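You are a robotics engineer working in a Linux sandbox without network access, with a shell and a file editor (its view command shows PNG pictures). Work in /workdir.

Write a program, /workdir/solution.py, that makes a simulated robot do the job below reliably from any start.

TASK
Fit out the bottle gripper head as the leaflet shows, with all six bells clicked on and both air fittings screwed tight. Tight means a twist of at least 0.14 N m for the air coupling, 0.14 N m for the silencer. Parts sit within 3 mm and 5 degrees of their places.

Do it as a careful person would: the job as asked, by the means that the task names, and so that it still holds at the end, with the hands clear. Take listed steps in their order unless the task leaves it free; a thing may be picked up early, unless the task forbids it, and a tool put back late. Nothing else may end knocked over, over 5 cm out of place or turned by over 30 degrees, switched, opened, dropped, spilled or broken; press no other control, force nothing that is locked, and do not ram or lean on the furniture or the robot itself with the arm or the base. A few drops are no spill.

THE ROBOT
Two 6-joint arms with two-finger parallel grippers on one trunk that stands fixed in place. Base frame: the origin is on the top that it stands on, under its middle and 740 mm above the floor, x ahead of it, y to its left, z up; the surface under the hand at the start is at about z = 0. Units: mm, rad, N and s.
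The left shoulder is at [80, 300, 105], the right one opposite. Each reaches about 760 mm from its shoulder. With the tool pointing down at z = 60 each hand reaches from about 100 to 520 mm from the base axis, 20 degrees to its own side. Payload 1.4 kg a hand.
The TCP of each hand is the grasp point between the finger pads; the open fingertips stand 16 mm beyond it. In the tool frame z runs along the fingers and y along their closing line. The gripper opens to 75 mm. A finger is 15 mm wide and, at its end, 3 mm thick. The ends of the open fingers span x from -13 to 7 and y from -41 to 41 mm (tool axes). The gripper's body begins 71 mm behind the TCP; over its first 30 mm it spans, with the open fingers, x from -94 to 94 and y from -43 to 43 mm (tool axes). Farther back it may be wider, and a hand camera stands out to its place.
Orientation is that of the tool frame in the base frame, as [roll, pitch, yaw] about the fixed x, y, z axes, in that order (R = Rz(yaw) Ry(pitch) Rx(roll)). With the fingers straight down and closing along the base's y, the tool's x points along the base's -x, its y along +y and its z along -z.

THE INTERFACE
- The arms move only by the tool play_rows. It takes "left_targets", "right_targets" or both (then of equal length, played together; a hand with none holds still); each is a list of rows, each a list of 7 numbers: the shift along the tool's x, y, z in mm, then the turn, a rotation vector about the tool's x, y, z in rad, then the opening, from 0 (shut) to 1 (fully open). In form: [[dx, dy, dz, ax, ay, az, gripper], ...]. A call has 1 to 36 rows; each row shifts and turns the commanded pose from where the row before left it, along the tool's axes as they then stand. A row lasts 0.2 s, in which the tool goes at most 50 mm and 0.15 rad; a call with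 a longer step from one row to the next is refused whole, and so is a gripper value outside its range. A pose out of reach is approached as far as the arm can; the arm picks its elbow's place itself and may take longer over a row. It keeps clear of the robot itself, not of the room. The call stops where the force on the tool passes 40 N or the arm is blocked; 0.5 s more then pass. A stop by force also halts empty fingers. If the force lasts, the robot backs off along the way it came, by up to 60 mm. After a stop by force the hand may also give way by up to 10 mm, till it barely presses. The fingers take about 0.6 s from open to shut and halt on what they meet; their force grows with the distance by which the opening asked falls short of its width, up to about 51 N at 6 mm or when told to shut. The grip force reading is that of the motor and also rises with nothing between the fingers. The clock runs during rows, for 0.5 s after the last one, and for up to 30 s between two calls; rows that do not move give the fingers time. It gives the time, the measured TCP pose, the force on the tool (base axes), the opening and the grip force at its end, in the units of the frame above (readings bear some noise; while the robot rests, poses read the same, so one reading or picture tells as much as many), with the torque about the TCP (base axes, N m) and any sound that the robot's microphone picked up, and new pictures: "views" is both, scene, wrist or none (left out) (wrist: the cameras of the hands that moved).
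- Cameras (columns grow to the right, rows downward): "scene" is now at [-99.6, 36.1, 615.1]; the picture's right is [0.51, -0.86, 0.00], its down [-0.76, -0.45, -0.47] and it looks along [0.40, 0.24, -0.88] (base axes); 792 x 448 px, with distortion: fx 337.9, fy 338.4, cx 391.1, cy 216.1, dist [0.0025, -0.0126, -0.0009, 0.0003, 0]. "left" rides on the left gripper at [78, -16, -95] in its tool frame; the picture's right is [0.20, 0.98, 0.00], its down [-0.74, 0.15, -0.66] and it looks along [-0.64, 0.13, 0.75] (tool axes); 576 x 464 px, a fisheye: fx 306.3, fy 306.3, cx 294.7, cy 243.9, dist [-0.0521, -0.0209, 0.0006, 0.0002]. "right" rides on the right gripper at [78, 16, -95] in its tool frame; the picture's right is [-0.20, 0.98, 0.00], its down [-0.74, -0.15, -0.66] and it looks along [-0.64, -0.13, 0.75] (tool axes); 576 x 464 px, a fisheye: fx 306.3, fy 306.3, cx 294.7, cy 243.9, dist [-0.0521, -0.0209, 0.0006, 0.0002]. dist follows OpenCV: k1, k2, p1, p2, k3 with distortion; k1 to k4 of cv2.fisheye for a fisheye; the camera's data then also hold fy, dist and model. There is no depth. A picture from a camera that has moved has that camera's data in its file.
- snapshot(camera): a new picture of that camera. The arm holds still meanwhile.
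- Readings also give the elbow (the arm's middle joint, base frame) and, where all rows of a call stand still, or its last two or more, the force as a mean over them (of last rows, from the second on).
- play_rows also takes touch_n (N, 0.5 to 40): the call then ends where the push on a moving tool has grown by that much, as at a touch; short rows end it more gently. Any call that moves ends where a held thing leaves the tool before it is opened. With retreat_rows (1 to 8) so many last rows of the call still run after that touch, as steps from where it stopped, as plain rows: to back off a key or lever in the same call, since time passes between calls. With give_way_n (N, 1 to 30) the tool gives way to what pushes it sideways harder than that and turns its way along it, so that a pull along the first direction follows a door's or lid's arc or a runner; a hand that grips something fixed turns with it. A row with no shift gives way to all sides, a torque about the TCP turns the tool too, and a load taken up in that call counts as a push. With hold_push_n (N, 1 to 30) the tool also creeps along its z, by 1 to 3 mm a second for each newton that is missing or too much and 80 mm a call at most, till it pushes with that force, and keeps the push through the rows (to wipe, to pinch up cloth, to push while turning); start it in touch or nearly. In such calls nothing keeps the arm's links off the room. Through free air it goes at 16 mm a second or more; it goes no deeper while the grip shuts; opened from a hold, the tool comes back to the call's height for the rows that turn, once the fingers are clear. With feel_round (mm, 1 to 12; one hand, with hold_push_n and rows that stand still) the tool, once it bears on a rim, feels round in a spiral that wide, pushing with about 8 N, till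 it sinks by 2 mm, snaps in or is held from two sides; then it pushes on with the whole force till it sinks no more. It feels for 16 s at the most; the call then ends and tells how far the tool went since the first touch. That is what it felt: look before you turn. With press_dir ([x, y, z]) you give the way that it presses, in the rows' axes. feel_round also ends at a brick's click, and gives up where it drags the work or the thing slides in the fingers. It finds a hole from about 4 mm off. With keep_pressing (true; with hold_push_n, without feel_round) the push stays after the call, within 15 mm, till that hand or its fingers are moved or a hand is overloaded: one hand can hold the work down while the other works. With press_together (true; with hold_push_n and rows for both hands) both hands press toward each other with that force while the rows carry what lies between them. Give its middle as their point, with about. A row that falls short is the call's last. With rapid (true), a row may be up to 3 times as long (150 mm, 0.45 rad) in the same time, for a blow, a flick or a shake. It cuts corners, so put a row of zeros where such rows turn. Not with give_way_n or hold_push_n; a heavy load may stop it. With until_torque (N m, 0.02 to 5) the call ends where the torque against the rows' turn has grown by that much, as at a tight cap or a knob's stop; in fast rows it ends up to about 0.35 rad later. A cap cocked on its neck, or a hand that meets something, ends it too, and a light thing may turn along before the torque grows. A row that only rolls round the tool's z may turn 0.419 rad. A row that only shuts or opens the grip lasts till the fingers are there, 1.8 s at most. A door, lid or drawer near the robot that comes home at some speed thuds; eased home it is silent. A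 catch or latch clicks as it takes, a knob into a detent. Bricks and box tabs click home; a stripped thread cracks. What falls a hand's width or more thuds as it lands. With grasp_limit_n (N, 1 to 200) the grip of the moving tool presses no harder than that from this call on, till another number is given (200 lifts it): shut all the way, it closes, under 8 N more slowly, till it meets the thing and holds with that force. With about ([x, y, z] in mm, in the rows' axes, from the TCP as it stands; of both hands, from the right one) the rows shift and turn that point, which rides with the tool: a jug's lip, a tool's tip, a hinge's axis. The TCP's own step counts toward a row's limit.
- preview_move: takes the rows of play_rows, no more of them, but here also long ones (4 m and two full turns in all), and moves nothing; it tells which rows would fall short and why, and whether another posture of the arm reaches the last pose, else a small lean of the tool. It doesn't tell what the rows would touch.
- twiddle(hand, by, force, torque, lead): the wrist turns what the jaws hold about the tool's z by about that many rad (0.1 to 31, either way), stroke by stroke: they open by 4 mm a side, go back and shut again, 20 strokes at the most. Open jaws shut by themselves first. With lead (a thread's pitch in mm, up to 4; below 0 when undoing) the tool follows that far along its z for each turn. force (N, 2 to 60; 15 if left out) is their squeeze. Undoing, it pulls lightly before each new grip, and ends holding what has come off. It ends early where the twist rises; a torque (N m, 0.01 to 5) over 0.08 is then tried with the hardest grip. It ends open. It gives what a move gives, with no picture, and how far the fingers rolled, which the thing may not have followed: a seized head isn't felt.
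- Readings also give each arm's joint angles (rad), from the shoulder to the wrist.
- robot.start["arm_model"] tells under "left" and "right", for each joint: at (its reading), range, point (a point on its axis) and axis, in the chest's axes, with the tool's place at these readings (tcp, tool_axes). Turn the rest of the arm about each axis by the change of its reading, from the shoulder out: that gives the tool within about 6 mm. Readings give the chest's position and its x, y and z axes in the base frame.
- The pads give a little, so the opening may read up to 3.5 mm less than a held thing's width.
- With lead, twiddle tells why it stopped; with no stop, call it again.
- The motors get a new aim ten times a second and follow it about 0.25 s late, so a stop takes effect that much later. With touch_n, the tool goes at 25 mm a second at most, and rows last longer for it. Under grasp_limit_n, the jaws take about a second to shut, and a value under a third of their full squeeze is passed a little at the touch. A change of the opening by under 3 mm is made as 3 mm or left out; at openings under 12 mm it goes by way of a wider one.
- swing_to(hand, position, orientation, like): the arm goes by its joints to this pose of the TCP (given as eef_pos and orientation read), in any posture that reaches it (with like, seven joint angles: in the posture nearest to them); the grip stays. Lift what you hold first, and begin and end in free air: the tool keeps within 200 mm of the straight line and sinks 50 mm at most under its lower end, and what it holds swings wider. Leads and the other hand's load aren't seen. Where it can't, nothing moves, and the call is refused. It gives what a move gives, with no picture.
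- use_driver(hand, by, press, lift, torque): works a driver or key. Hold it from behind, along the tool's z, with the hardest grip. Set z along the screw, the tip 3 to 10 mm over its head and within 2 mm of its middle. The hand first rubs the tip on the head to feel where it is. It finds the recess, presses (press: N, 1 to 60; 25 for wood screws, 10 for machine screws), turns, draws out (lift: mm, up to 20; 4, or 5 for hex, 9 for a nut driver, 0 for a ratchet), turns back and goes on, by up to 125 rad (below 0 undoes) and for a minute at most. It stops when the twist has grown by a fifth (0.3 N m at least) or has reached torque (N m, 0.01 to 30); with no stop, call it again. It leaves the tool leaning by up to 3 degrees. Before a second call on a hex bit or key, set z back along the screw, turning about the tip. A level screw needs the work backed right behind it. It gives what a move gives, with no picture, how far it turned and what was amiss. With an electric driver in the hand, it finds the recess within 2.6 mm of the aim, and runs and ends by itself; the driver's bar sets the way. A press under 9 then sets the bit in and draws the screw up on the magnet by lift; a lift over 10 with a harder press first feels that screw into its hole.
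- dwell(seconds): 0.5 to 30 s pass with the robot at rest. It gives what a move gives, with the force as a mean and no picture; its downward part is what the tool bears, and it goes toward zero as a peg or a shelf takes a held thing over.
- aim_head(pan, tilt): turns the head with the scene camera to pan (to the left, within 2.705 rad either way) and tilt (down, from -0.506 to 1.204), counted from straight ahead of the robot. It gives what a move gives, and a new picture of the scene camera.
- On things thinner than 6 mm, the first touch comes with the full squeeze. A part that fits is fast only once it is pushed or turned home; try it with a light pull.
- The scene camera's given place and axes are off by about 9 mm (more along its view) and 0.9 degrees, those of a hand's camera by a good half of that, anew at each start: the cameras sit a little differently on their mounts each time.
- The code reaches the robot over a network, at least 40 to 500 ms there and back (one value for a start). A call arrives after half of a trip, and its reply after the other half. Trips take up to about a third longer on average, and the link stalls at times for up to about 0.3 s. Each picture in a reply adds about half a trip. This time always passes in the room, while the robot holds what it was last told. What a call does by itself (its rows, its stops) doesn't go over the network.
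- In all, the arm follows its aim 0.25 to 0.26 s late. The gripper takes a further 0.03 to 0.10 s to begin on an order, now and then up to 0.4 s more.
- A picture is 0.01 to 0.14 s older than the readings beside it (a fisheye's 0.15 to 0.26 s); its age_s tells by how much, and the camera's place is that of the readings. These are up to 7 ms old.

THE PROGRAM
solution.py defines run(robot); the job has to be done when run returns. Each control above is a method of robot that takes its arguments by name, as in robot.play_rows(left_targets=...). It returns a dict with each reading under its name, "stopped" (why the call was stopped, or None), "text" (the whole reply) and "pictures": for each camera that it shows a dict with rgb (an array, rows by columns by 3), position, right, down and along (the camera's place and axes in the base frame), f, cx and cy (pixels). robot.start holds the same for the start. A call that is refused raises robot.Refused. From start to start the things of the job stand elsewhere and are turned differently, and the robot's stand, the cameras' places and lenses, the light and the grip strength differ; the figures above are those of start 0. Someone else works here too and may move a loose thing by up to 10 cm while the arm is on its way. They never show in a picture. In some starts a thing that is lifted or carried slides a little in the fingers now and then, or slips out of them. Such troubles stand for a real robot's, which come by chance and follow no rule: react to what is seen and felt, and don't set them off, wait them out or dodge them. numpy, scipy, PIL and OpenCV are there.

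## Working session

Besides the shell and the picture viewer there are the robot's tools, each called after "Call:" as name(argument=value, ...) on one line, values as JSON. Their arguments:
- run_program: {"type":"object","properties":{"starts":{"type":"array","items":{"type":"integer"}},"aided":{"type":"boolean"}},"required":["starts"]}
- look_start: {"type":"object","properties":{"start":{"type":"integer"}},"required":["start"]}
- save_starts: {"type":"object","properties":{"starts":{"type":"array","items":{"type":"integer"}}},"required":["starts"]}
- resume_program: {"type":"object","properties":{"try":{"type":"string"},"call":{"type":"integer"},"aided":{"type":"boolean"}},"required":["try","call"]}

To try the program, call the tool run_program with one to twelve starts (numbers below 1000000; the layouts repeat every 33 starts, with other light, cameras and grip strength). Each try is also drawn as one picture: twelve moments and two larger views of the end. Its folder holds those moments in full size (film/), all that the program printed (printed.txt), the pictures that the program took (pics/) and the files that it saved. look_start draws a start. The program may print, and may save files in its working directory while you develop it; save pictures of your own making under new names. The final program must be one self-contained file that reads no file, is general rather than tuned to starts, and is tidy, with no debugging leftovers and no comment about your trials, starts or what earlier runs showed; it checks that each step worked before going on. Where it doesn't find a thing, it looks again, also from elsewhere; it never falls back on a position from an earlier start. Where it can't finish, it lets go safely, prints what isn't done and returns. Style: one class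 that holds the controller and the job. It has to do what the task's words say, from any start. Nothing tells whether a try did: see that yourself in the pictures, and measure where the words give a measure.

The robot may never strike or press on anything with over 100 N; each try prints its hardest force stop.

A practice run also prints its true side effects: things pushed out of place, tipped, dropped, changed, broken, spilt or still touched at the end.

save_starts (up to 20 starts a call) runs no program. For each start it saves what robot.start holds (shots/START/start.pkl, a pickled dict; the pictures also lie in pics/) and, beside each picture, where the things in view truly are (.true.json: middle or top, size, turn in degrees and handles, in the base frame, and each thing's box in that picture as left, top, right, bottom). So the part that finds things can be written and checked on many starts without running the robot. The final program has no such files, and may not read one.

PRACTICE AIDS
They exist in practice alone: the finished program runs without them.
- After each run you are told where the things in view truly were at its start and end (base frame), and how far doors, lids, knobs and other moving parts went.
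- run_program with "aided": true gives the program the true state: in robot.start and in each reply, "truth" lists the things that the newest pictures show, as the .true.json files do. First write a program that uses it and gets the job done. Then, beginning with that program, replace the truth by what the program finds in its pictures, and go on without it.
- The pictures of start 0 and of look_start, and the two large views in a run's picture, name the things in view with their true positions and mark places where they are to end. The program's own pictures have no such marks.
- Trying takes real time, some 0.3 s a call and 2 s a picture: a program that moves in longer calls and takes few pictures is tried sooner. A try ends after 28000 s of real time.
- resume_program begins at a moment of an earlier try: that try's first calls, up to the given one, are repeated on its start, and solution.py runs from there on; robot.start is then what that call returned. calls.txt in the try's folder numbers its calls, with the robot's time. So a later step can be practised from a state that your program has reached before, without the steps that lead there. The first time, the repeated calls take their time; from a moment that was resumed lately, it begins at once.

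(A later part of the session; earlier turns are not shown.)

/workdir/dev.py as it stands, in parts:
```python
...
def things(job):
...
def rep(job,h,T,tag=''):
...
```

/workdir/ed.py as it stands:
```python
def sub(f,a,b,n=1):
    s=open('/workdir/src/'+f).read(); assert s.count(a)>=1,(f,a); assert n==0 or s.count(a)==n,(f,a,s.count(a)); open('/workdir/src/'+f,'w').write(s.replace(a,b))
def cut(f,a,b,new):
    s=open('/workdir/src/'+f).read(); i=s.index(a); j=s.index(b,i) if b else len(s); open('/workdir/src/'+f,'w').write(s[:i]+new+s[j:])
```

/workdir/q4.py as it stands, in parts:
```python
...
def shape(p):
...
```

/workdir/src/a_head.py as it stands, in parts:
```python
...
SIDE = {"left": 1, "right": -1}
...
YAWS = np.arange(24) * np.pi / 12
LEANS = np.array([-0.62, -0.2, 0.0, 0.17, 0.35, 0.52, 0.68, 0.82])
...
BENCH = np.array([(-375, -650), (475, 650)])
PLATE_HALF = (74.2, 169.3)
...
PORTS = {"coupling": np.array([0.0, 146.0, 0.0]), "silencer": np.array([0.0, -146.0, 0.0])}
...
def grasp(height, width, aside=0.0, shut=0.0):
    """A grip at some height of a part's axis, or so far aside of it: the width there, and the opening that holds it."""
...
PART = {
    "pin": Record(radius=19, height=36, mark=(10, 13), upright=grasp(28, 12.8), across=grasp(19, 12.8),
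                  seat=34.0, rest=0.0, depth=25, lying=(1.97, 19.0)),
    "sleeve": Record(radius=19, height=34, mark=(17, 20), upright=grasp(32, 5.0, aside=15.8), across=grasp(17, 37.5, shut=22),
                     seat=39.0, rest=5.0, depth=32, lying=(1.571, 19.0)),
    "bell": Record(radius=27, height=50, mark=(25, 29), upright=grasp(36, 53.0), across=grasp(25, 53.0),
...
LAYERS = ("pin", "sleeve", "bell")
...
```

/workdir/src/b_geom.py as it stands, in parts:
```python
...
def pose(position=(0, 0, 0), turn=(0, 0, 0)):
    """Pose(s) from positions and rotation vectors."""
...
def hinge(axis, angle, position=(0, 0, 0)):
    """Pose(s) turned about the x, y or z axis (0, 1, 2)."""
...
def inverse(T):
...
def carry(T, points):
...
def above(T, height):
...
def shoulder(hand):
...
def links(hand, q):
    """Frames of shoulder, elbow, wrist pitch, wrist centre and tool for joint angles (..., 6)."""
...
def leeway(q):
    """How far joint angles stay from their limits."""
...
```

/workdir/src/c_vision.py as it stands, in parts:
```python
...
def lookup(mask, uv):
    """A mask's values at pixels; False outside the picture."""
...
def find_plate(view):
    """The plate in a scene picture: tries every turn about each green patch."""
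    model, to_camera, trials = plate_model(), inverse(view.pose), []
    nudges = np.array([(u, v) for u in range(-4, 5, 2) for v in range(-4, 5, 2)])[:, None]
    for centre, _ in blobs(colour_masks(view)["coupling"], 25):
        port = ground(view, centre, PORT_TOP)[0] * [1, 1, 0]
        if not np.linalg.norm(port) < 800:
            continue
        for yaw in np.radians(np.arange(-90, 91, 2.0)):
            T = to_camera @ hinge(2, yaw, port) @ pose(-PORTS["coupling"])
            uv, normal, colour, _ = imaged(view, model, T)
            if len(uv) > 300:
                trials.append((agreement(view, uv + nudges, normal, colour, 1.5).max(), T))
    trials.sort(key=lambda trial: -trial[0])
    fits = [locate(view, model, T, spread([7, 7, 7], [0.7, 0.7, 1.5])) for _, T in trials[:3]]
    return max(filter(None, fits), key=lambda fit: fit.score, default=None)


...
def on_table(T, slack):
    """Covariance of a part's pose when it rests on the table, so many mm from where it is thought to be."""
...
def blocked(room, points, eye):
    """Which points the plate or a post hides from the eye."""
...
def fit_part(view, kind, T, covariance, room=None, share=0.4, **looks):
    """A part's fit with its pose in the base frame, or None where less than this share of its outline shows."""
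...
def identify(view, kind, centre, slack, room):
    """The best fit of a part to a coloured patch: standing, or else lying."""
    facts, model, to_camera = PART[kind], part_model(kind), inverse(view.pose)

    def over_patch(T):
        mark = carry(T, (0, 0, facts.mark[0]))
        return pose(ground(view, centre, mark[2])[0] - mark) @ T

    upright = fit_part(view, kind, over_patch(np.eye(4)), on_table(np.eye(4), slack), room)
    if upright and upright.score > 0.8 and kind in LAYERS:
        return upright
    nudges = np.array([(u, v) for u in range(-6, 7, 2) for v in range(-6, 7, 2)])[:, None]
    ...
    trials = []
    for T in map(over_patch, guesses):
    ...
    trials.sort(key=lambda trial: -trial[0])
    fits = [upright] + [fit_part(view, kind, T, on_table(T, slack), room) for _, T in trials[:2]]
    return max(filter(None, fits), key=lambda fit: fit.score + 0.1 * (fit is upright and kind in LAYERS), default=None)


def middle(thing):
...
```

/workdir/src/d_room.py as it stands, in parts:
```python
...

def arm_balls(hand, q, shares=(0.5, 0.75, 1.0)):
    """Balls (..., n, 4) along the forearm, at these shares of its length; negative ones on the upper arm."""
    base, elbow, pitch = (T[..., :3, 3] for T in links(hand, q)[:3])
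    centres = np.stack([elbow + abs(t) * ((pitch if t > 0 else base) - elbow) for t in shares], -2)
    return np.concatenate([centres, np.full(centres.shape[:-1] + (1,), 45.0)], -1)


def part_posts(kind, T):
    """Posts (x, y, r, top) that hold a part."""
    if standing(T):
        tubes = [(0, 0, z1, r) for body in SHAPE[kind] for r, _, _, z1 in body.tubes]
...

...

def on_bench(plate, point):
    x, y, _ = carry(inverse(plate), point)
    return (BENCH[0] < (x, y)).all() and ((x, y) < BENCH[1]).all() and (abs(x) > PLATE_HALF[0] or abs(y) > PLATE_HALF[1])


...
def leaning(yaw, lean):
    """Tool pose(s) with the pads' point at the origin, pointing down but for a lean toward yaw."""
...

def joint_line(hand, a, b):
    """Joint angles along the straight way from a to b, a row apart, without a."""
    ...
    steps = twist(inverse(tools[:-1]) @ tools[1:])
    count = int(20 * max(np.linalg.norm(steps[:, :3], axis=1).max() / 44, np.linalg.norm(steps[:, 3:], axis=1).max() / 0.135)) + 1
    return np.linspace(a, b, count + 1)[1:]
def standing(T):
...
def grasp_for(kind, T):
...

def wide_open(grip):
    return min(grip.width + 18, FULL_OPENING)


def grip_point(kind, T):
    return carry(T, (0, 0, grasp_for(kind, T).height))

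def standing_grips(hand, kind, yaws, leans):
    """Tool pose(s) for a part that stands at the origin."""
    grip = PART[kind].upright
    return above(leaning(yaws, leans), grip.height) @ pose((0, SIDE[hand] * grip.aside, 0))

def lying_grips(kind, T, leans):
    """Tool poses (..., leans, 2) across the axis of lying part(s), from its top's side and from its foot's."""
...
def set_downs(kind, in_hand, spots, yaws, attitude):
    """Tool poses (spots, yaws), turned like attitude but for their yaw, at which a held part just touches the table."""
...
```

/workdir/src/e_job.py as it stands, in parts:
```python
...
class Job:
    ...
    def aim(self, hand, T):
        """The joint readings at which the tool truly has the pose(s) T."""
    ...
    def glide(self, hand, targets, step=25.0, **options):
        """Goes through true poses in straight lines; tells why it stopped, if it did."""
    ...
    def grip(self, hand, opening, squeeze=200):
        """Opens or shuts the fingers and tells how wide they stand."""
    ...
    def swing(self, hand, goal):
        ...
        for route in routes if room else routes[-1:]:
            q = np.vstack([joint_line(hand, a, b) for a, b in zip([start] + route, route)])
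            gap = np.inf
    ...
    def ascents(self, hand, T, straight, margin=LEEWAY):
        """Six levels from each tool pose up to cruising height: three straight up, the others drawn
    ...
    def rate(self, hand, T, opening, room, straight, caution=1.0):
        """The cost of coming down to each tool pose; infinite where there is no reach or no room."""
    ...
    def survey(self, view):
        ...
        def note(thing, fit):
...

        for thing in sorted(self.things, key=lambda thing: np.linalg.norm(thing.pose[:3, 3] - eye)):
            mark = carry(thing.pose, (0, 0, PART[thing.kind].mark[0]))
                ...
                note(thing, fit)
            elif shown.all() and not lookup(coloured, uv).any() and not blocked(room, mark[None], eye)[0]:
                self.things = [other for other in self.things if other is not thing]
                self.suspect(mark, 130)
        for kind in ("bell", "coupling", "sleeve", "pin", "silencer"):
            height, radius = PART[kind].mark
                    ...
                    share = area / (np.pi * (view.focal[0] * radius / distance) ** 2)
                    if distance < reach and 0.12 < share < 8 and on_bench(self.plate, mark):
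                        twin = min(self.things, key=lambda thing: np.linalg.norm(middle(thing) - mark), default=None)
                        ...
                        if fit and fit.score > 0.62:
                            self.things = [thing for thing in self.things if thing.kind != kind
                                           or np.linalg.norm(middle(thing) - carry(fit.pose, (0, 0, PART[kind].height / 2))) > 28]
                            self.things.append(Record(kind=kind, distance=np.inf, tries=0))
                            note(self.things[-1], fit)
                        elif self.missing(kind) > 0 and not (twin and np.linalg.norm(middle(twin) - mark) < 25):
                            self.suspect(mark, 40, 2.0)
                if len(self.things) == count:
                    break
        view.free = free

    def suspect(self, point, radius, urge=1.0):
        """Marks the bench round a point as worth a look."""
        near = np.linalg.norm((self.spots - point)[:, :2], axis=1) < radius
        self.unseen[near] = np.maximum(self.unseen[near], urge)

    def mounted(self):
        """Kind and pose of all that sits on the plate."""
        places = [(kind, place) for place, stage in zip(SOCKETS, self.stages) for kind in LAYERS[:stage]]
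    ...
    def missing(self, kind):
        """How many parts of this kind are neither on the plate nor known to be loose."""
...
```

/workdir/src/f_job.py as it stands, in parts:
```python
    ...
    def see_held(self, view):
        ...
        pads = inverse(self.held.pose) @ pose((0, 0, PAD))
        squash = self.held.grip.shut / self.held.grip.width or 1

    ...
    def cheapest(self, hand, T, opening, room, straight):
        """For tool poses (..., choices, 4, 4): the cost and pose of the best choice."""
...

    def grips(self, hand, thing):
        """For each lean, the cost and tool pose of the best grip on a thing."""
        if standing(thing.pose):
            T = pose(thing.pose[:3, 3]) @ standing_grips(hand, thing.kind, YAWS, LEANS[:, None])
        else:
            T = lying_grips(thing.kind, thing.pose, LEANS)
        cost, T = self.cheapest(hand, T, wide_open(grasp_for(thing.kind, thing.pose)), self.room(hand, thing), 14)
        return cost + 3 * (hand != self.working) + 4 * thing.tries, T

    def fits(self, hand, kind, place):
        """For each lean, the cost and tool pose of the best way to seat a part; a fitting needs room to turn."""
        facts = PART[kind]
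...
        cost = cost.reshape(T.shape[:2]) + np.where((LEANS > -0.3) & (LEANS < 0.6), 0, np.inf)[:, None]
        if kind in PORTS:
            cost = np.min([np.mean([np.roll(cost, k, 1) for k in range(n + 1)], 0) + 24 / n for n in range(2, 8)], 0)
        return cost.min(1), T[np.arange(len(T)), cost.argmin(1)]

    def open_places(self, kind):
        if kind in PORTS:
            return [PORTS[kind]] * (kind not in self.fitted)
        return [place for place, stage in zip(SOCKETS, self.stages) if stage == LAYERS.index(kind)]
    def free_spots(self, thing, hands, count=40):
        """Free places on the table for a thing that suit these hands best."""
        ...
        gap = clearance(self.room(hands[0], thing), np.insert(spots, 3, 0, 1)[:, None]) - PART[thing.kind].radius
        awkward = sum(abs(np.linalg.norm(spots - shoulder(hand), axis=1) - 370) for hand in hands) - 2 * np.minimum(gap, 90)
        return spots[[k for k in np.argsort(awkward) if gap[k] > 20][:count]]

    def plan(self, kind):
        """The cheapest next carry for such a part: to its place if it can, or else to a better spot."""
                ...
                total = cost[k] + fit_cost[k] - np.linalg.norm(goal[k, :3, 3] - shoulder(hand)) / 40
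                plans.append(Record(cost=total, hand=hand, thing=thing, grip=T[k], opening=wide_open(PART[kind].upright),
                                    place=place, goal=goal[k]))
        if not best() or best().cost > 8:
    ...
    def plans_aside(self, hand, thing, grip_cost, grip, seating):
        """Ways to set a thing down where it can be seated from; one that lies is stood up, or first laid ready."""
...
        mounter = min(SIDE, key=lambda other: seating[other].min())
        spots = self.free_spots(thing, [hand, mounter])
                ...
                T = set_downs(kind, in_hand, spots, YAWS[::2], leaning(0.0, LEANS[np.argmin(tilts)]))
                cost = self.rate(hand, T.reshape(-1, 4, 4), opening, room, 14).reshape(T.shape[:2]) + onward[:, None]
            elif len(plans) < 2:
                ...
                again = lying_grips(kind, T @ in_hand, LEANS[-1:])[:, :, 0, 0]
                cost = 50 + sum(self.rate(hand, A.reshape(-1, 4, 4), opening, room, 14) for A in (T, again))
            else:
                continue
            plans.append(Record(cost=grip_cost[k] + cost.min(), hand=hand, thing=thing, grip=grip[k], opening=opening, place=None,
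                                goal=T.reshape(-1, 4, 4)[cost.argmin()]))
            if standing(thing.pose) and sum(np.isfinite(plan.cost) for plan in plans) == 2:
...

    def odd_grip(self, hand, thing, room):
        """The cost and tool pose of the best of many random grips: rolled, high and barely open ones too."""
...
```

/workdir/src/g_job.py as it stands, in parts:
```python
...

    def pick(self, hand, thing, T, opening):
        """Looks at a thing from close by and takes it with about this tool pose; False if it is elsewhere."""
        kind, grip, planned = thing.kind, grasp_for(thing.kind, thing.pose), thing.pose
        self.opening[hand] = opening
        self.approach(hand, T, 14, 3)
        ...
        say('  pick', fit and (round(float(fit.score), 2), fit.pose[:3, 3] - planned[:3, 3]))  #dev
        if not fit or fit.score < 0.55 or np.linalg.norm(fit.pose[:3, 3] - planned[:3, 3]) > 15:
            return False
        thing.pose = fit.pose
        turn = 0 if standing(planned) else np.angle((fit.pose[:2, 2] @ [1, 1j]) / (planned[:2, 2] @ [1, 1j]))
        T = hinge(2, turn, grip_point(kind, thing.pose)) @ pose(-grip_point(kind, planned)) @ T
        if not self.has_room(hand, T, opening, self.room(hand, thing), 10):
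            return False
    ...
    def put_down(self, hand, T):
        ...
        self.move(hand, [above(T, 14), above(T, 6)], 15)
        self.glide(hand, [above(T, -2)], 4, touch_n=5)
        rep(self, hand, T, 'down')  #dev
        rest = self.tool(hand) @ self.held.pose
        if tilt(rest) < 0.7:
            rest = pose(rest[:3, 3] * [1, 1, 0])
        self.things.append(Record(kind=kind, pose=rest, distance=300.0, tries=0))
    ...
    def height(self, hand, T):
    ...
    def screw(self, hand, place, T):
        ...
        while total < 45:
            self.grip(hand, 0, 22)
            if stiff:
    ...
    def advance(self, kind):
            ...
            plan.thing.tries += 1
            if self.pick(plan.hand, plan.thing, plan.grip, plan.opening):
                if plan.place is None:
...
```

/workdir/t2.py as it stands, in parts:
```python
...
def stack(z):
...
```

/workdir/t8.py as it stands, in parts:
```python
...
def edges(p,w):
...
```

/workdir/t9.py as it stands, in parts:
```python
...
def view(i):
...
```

View /workdir/v/a.png

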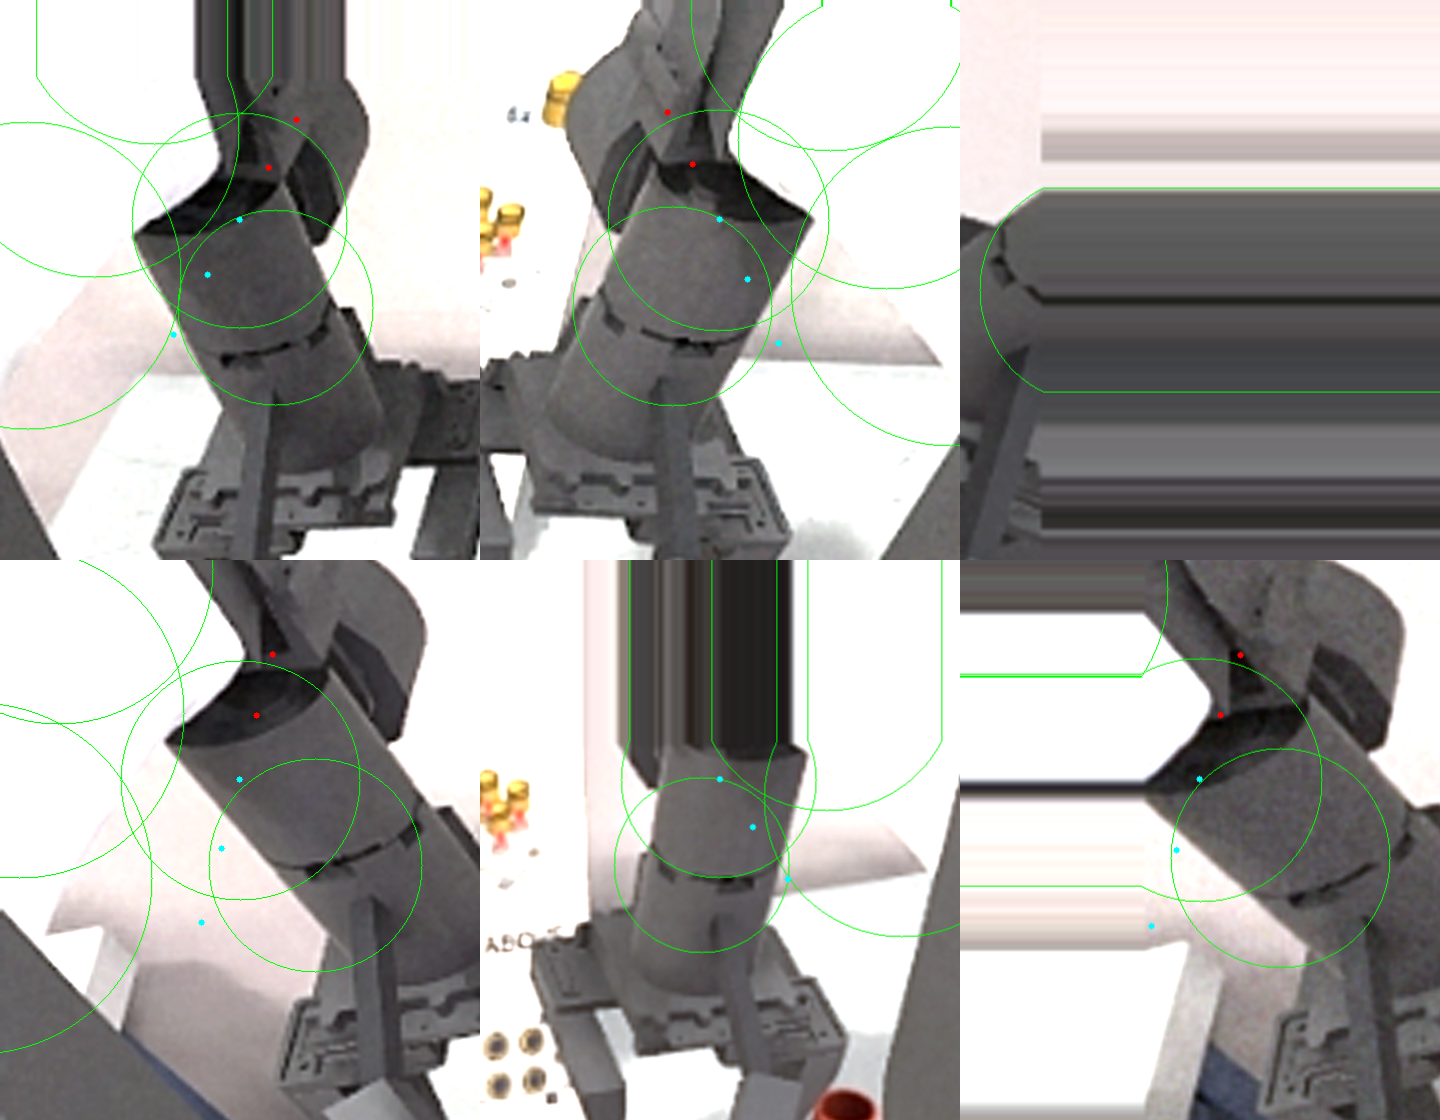

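```bash
cd /workdir && cat > /tmp/e.py <<'EOF'
from ed import *
cut('d_room.py','def arm_balls','def part_posts','''def arm_balls(hand, q, shares=(0.5, 0.75, 1.0)):
    """Balls (..., n, 4) round the wrist's motor and at these shares of the forearm; negative ones on the upper arm."""
    base, elbow, pitch, wrist = links(hand, q)[:4]
    centres = [elbow[..., 3] + abs(t) * ((pitch if t > 0 else base) - elbow)[..., 3] for t in shares]
    balls = np.stack(centres + [wrist @ [-55, 0, 0, 1]], -2)
    balls[..., 3] = 45
    return balls


''')
sub('d_room.py','''def joint_line(hand, a, b):''','''def joint_line(hand, a, b, step):''')
sub('d_room.py','axis=1).max() / 44,','axis=1).max() / step,')
sub('e_job.py','joint_line(hand, a, b) for a, b','joint_line(hand, a, b, 27 if self.held else 44) for a, b')
sub('d_room.py','''def on_bench(plate, point):
    x, y, _ = carry(inverse(plate), point)
    return (BENCH[0] < (x, y)).all() and ((x, y) < BENCH[1]).all() and (abs(x) > PLATE_HALF[0] or abs(y) > PLATE_HALF[1])
''','''def inland(plate, points):
    """How far points are from the bench's edges."""
    at = carry(inverse(plate), points)[..., :2]
    return np.minimum(at - BENCH[0], BENCH[1] - at).min(-1)


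def over_plate(plate, point):
    return (abs(carry(inverse(plate), point)[:2]) < PLATE_HALF).all()
''')
sub('e_job.py','and on_bench(self.plate, mark):','and inland(self.plate, mark) > 0 and not over_plate(self.plate, mark):')
sub('f_job.py','''        awkward = sum(abs(np.linalg.norm(spots - shoulder(hand), axis=1) - 370) for hand in hands) - 2 * np.minimum(gap, 90)
''','''        awkward = sum(abs(np.linalg.norm(spots - shoulder(hand), axis=1) - 370) for hand in hands)
        awkward -= 2 * np.minimum(gap, 90) + np.minimum(inland(self.plate, spots), 260)
''')
sub('e_job.py','''        for thing in sorted(self.things, key=lambda thing: np.linalg.norm(thing.pose[:3, 3] - eye)):''','''        doubted = []
        for thing in sorted(self.things, key=lambda thing: np.linalg.norm(thing.pose[:3, 3] - eye)):''')
cut('e_job.py','''            elif shown.all() and not lookup(coloured''','''        for kind in ("bell", "coupling"''','''            elif shown.all() and not blocked(room, mark[None], eye)[0]:
                doubted.append((thing, mark, not lookup(coloured, uv).any()))
''')
sub('e_job.py','''                            self.things = [thing for thing in self.things if thing.kind != kind
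                                           or np.linalg.norm(middle(thing) - carry(fit.pose, (0, 0, PART[kind].height / 2))) > 28]
                            self.things.append(Record(kind=kind, distance=np.inf, tries=0))
                            note(self.things[-1], fit)''','''                            new = Record(kind=kind, pose=fit.pose, distance=np.inf, tries=0)
                            self.forget(*(thing for thing in self.things
                                          if thing.kind == kind and np.linalg.norm(middle(thing) - middle(new)) < 28))
                            self.things.append(new)
                            note(new, fit)''')
sub('e_job.py','''                if len(self.things) == count:
                    break
        view.free = free
''','''                if len(self.things) == count:
                    break
        for thing, mark, gone in doubted:
            if gone or self.missing(thing.kind) < 0:
                self.forget(thing)
                self.suspect(mark, 130)
        view.free = free

    def forget(self, *gone):
        self.things = [thing for thing in self.things if not any(thing is other for other in gone)]
''')
sub('g_job.py','self.things = [other for other in self.things if other is not thing]','self.forget(thing)')
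sub('g_job.py','''        if not fit or fit.score < 0.55 or np.linalg.norm(fit.pose[:3, 3] - planned[:3, 3]) > 15:
            return False
''','''        if not fit or fit.score < 0.55 or np.linalg.norm(fit.pose[:3, 3] - planned[:3, 3]) > 15:
            if thing.tries > 1:
                self.forget(thing)
                self.suspect(middle(thing), 60, 2.0)
            return False
''')
sub('c_vision.py','''key=lambda fit: fit.score + 0.1 * (fit is upright and kind in LAYERS), default=None)''','''key=lambda fit: fit.score, default=None)''')
sub('c_vision.py','''    fits = [upright] + [fit_part(view, kind, T, on_table(T, slack), room) for _, T in trials[:2]]
    return max(filter(None, fits), key''','''    lying = list(filter(None, (fit_part(view, kind, T, on_table(T, slack), room) for _, T in trials[:3])))
    for fit in lying:
        fit.score -= 0.12 * (kind in LAYERS)
    return max(filter(None, [upright, *lying]), key''')
sub('g_job.py','''        self.glide(hand, [above(T, -2)], 4, touch_n=5)
        rep(self, hand, T, 'down')  #dev
''','''        self.glide(hand, [above(T, -2)], 4, touch_n=5)
        rep(self, hand, T, 'down')  #dev
        if self.height(hand, T) > 7:
            raise RuntimeError(f"a {kind} does not come down to the table")
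''')
sub('g_job.py','''            self.grip(hand, 0, 22)''','''            self.grip(hand, 0, 32 if stiff else 22)''')
EOF
python3 /tmp/e.py && python3 build.py cap=1900 most=8 && (timeout 550 python3 p1.py 7 12 22 & timeout 550 python3 p1.py 1 2 19 21; wait)
```

```text
1 24 14 2.7 pir[551, -584]>[217, -606] l38 c6; ber[599, -23]>[242, -631] l46 c11
7 25 18 2.9 pir[674, -217]>[337, -461] l46 c9; pir[720, -156]>[121, 67] l51 c14; slr[623, -417]>[372, -461] l38 c5; STUCK sleeve [[782.0, -416.0, -0.0]]; STUCK coupling [[124.0, 266.0, 13.0]]; sil[323, 290]>[152, -54]ly l29 c66
2 25 16 2.3 pir[562, -92]>[220, -13] l29 c6; pir[611, -26]>[245, 10] l38 c10; sil[171, 433]>[260, 607]ly l9 c59
12 25 22 5.2 bel[454, 176]>[417, 86]ly l9 c61; bel[417, 86]>[131, 88] l38 c10
19 27 23 4.7 pir[544, -142]>[241, 18] l20 c4; pil[305, 76]>[288, 568] l0 c35; sll[636, 2]>[263, 593] l46 c10; bel[493, 766]>[238, 593] l46 c9; col[390, 433]>[253, -27]ly l0 c59
21 25 23 4.6 pir[639, -235]>[398, -483] l38 c5; pir[681, -349]>[398, -483] l46 c8; slr[727, -421]>[398, -447] l53 c13
22 32 37 4.6 pir[658, -282]>[346, -459] l38 c6; pir[770, -180]>[399, -406] l60 c45; pir[709, -74]>[417, -389] l52 c16; slr[496, -463]>[470, -424]ly l9 c59; slr[470, -424]>[366, -437] l38 c10; slr[778, -282]>[435, -371] l58 c39; slr[735, -347]>[435, -371] l52 c12; slr[715, -448]>[435, -371] l52 c12; bel[-105, 16]>[86, 56] l46 c11; sil[298, 177]>[129, 30]ly l0 c59
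```

```bash
cd /workdir && cat > /tmp/e.py <<'EOF'
from ed import *
cut('d_room.py','def grip_point','def standing_grips','''def odd_grasps(kind, T):
    """Grips that suit a tool at a steep lean: a sleeve from outside, a lying fitting also from end to end."""
    facts = PART[kind]
    if kind in PORTS and not standing(T):
        return [facts.across, grasp(facts.height / 2, facts.height)]
    return [grasp(28, facts.across.width, shut=facts.across.shut) if kind == "sleeve" and standing(T) else grasp_for(kind, T)]


def grip_point(how, T):
    return carry(T, (0, 0, how.height))


''')
sub('d_room.py','''def wide_open(grip):
    return min(grip.width''','''def wide_open(how):
    return min(how.width''')
sub('d_room.py','''    grip = PART[kind].upright
    return above(leaning(yaws, leans), grip.height) @ pose((0, SIDE[hand] * grip.aside, 0))''','''    how = PART[kind].upright
    return above(leaning(yaws, leans), how.height) @ pose((0, SIDE[hand] * how.aside, 0))''')
sub('f_job.py','self.held.grip.shut / self.held.grip.width','self.held.how.shut / self.held.how.width')
cut('f_job.py','    def grips(self','    def open_places','''    def grips(self, hand, thing):
        """For each lean, the cost and tool pose of the best grip on a thing; a finger fits into a bore only leaning outward."""
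        how = grasp_for(thing.kind, thing.pose)
        if standing(thing.pose):
            T = pose(thing.pose[:3, 3]) @ standing_grips(hand, thing.kind, YAWS, LEANS[:, None])
        else:
            T = lying_grips(thing.kind, thing.pose, LEANS)
        cost, T = self.cheapest(hand, T, wide_open(how), self.room(hand, thing), 14)
        return np.where(how.aside * LEANS < 0, np.inf, cost) + 3 * (hand != self.working) + 4 * thing.tries, T

    def fits(self, hand, kind, place):
        """For each lean, the cost and tool pose of the best way to seat a part; a fitting needs room to turn."""
        facts = PART[kind]
        T = pose(carry(self.plate, place + [0, 0, facts.seat])) @ standing_grips(hand, kind, YAWS, LEANS[:, None])
        cost = self.rate(hand, T.reshape(-1, 4, 4), facts.upright.width + 10, self.room(hand, socket=place), facts.depth + 13)
        cost = cost.reshape(T.shape[:2])
        cost[(LEANS < -0.3) | (LEANS > 0.6) | (facts.upright.aside * LEANS < 0)] = np.inf
        if kind in PORTS:
            cost = np.min([np.mean([np.roll(cost, k, 1) for k in range(n + 1)], 0) + 24 / n for n in range(2, 8)], 0)
        return cost.min(1), T[np.arange(len(T)), cost.argmin(1)]

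''')
sub('f_job.py','''Record(cost=total, hand=hand, thing=thing, grip=T[k], opening=wide_open(PART[kind].upright),
                                    place=place, goal=goal[k]))''','''errand(total, hand, thing, PART[kind].upright, T[k], goal[k], place))''')
sub('f_job.py','''        kind, opening, plans = thing.kind, wide_open(grasp_for(thing.kind, thing.pose)), []
''','''        kind, how, plans = thing.kind, grasp_for(thing.kind, thing.pose), []
''')
sub('f_job.py','T.reshape(-1, 4, 4), opening, room, 14).reshape(T.shape[:2]) + onward','T.reshape(-1, 4, 4), wide_open(how), room, 14).reshape(T.shape[:2]) + onward')
sub('f_job.py','A.reshape(-1, 4, 4), opening, room, 14)','A.reshape(-1, 4, 4), wide_open(how), room, 14)')
sub('f_job.py','''Record(cost=grip_cost[k] + cost.min(), hand=hand, thing=thing, grip=grip[k], opening=opening, place=None,
                                goal=T.reshape(-1, 4, 4)[cost.argmin()]))''','''errand(grip_cost[k] + cost.min(), hand, thing, how, grip[k], T.reshape(-1, 4, 4)[cost.argmin()]))''')
cut('f_job.py','    def odd_grip(',None,'''    def odd_grip(self, hand, thing, how, room):
        """The cost and tool pose of the best of many random grips: rolled, high and barely open ones too."""
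        draw, count, point = self.random.uniform, 30000, grip_point(how, thing.pose)
        if standing(thing.pose):
            yaw = np.arctan2(*(point - shoulder(hand))[1::-1]) + 2.3 * draw(-1, 1, count) ** 3
        else:
            yaw = np.arctan2(*thing.pose[1::-1, 2]) + np.pi / 2 * (how is not PART[thing.kind].across)
            yaw += np.pi * (draw(size=count) > 0.5) + 0.3 * draw(-1, 1, count) ** 3
        roll, lift = 0.65 * draw(-1, 1, count) ** 3, draw(0, 4, count)
        T = leaning(yaw, draw(-0.8, 1.2, count)) @ hinge(2, roll)
        T[:, :3, 3] += point + np.outer(lift, (0, 0, 1))
        some = np.flatnonzero(leeway(self.aim(hand, T)) > 0.03)[:1200]
        cost = self.rate(hand, T[some], how.width + 11, room, 10, 0.4) + (roll[some] / 0.12) ** 2 + lift[some] / 2
        return (cost.min(), T[some[cost.argmin()]]) if len(some) else (np.inf, None)

    def plans_out(self, thing, keep_free=None):
        """Ways to draw a thing from a far or cramped spot, or from among some balls, to a free one."""
        plans = []
        for hand, how in product(SIDE, odd_grasps(thing.kind, thing.pose)):
            room = self.room(hand, thing)
            grip_cost, grip = self.odd_grip(hand, thing, how, room)
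            if np.isfinite(grip_cost):
                spots = self.free_spots(thing, [hand], 150)
                spots = spots[np.linalg.norm(spots - middle(thing), axis=1) > 70]
                if keep_free is not None:
                    spots = spots[(np.linalg.norm(spots[:, None] + [0, 0, 40] - keep_free[:, :3], axis=2) - keep_free[:, 3]).min(1) > 60]
                T = set_downs(thing.kind, inverse(grip) @ thing.pose, spots, YAWS, grip).reshape(-1, 4, 4)
                cost = self.rate(hand, T, how.width + 11, room, 10, 0.9) + np.repeat(np.arange(len(spots)) / 30, len(YAWS))
                plans += [errand(grip_cost + cost[k], hand, thing, how, grip, T[k], opening=how.width + 11) for k in np.argsort(cost)[:1]]
        return plans

    def plans_clearing(self, thing):
        """Ways to move something that stands in the way to a thing."""
        plans = []
        for hand, how in product(SIDE, odd_grasps(thing.kind, thing.pose)):
            cost, grip = self.odd_grip(hand, thing, how, self.room(hand, *self.things))
            if np.isfinite(cost):
                path = self.ascents(hand, grip[None], 10)[0]
                swept = self.balls(hand, path, self.aim(hand, path), wide_open(how)).reshape(-1, 4)
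                for other in self.things:
                    gap = np.linalg.norm(swept[:, :3] - middle(other), axis=1) - swept[:, 3]
                    if other is not thing and gap.min() < 1.4 * PART[other.kind].radius + 5:
                        plans += self.plans_out(other, swept)
        return plans
''')
open('src/d_room.py','a').write('''

def errand(cost, hand, thing, how, grip, goal, place=None, opening=None):
    """A plan to carry a thing from one tool pose to another: to a place on the plate, or to the table."""
    return Record(cost=cost, hand=hand, thing=thing, how=how, grip=grip, goal=goal, place=place, opening=opening or wide_open(how))
''')
cut('g_job.py','    def pick(','        self.opening[hand] = opening','''    def pick(self, plan):
        """Looks at a thing from close by and takes it about as planned; False if it is elsewhere."""
        hand, thing, how, T, opening = plan.hand, plan.thing, plan.how, plan.grip, plan.opening
        kind, planned = thing.kind, thing.pose
''')
s=open('src/g_job.py').read()
s=s.replace('grip_point(kind,','grip_point(how,').replace('grip.shut','how.shut').replace('grip.width','how.width').replace('grip.aside','how.aside').replace('grip=grip','how=how').replace('self.held.grip','self.held.how').replace('self.pick(plan.hand, plan.thing, plan.grip, plan.opening)','self.pick(plan)')
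open('src/g_job.py','w').write(s)
EOF
python3 /tmp/e.py && python3 build.py cap=1900 most=8 && (timeout 550 python3 p1.py 7 27 28 & timeout 550 python3 p1.py 29 31 32; wait)
```

```text
29 25 22 5.0 pir[188, -314]>[370, -478] l19 c17; bel[563, 188]>[164, 94] l20 c5; col[126, 172]>[450, 245]ly l9 c58
7 28 27 5.0 pir[674, -217]>[337, -461] l46 c9; pir[720, -156]>[121, 67] l51 c13; slr[623, -417]>[372, -461] l38 c5; slr[782, -416]>[425, -443] l66 c72; sil[323, 290]>[152, -54]ly l29 c66
31 24 18 3.1 bel[218, 273]>[191, 74] l9 c3; cor[296, 21]>[375, -534]ly l0 c55
27 26 18 4.2 pir[586, -577]>[396, -479] l38 c6; pir[221, -256]>[296, -579] l34 c30; bel[225, 339]>[174, 96] l9 c3; sir[431, -161]>[382, -486]ly l0 c59
32 23 13 2.4 col[615, 228]>[469, 273]ly l38 c66
28 27 17 1.7 slr[561, -187]>[166, -75] l20 c2; slr[636, -169]>[166, -75] l38 c8; bel[154, 325]>[193, 599] l35 c11; col[409, 218]>[279, 593]ly l0 c59; sil[294, 463]>[328, 515]ly l0 c59
```

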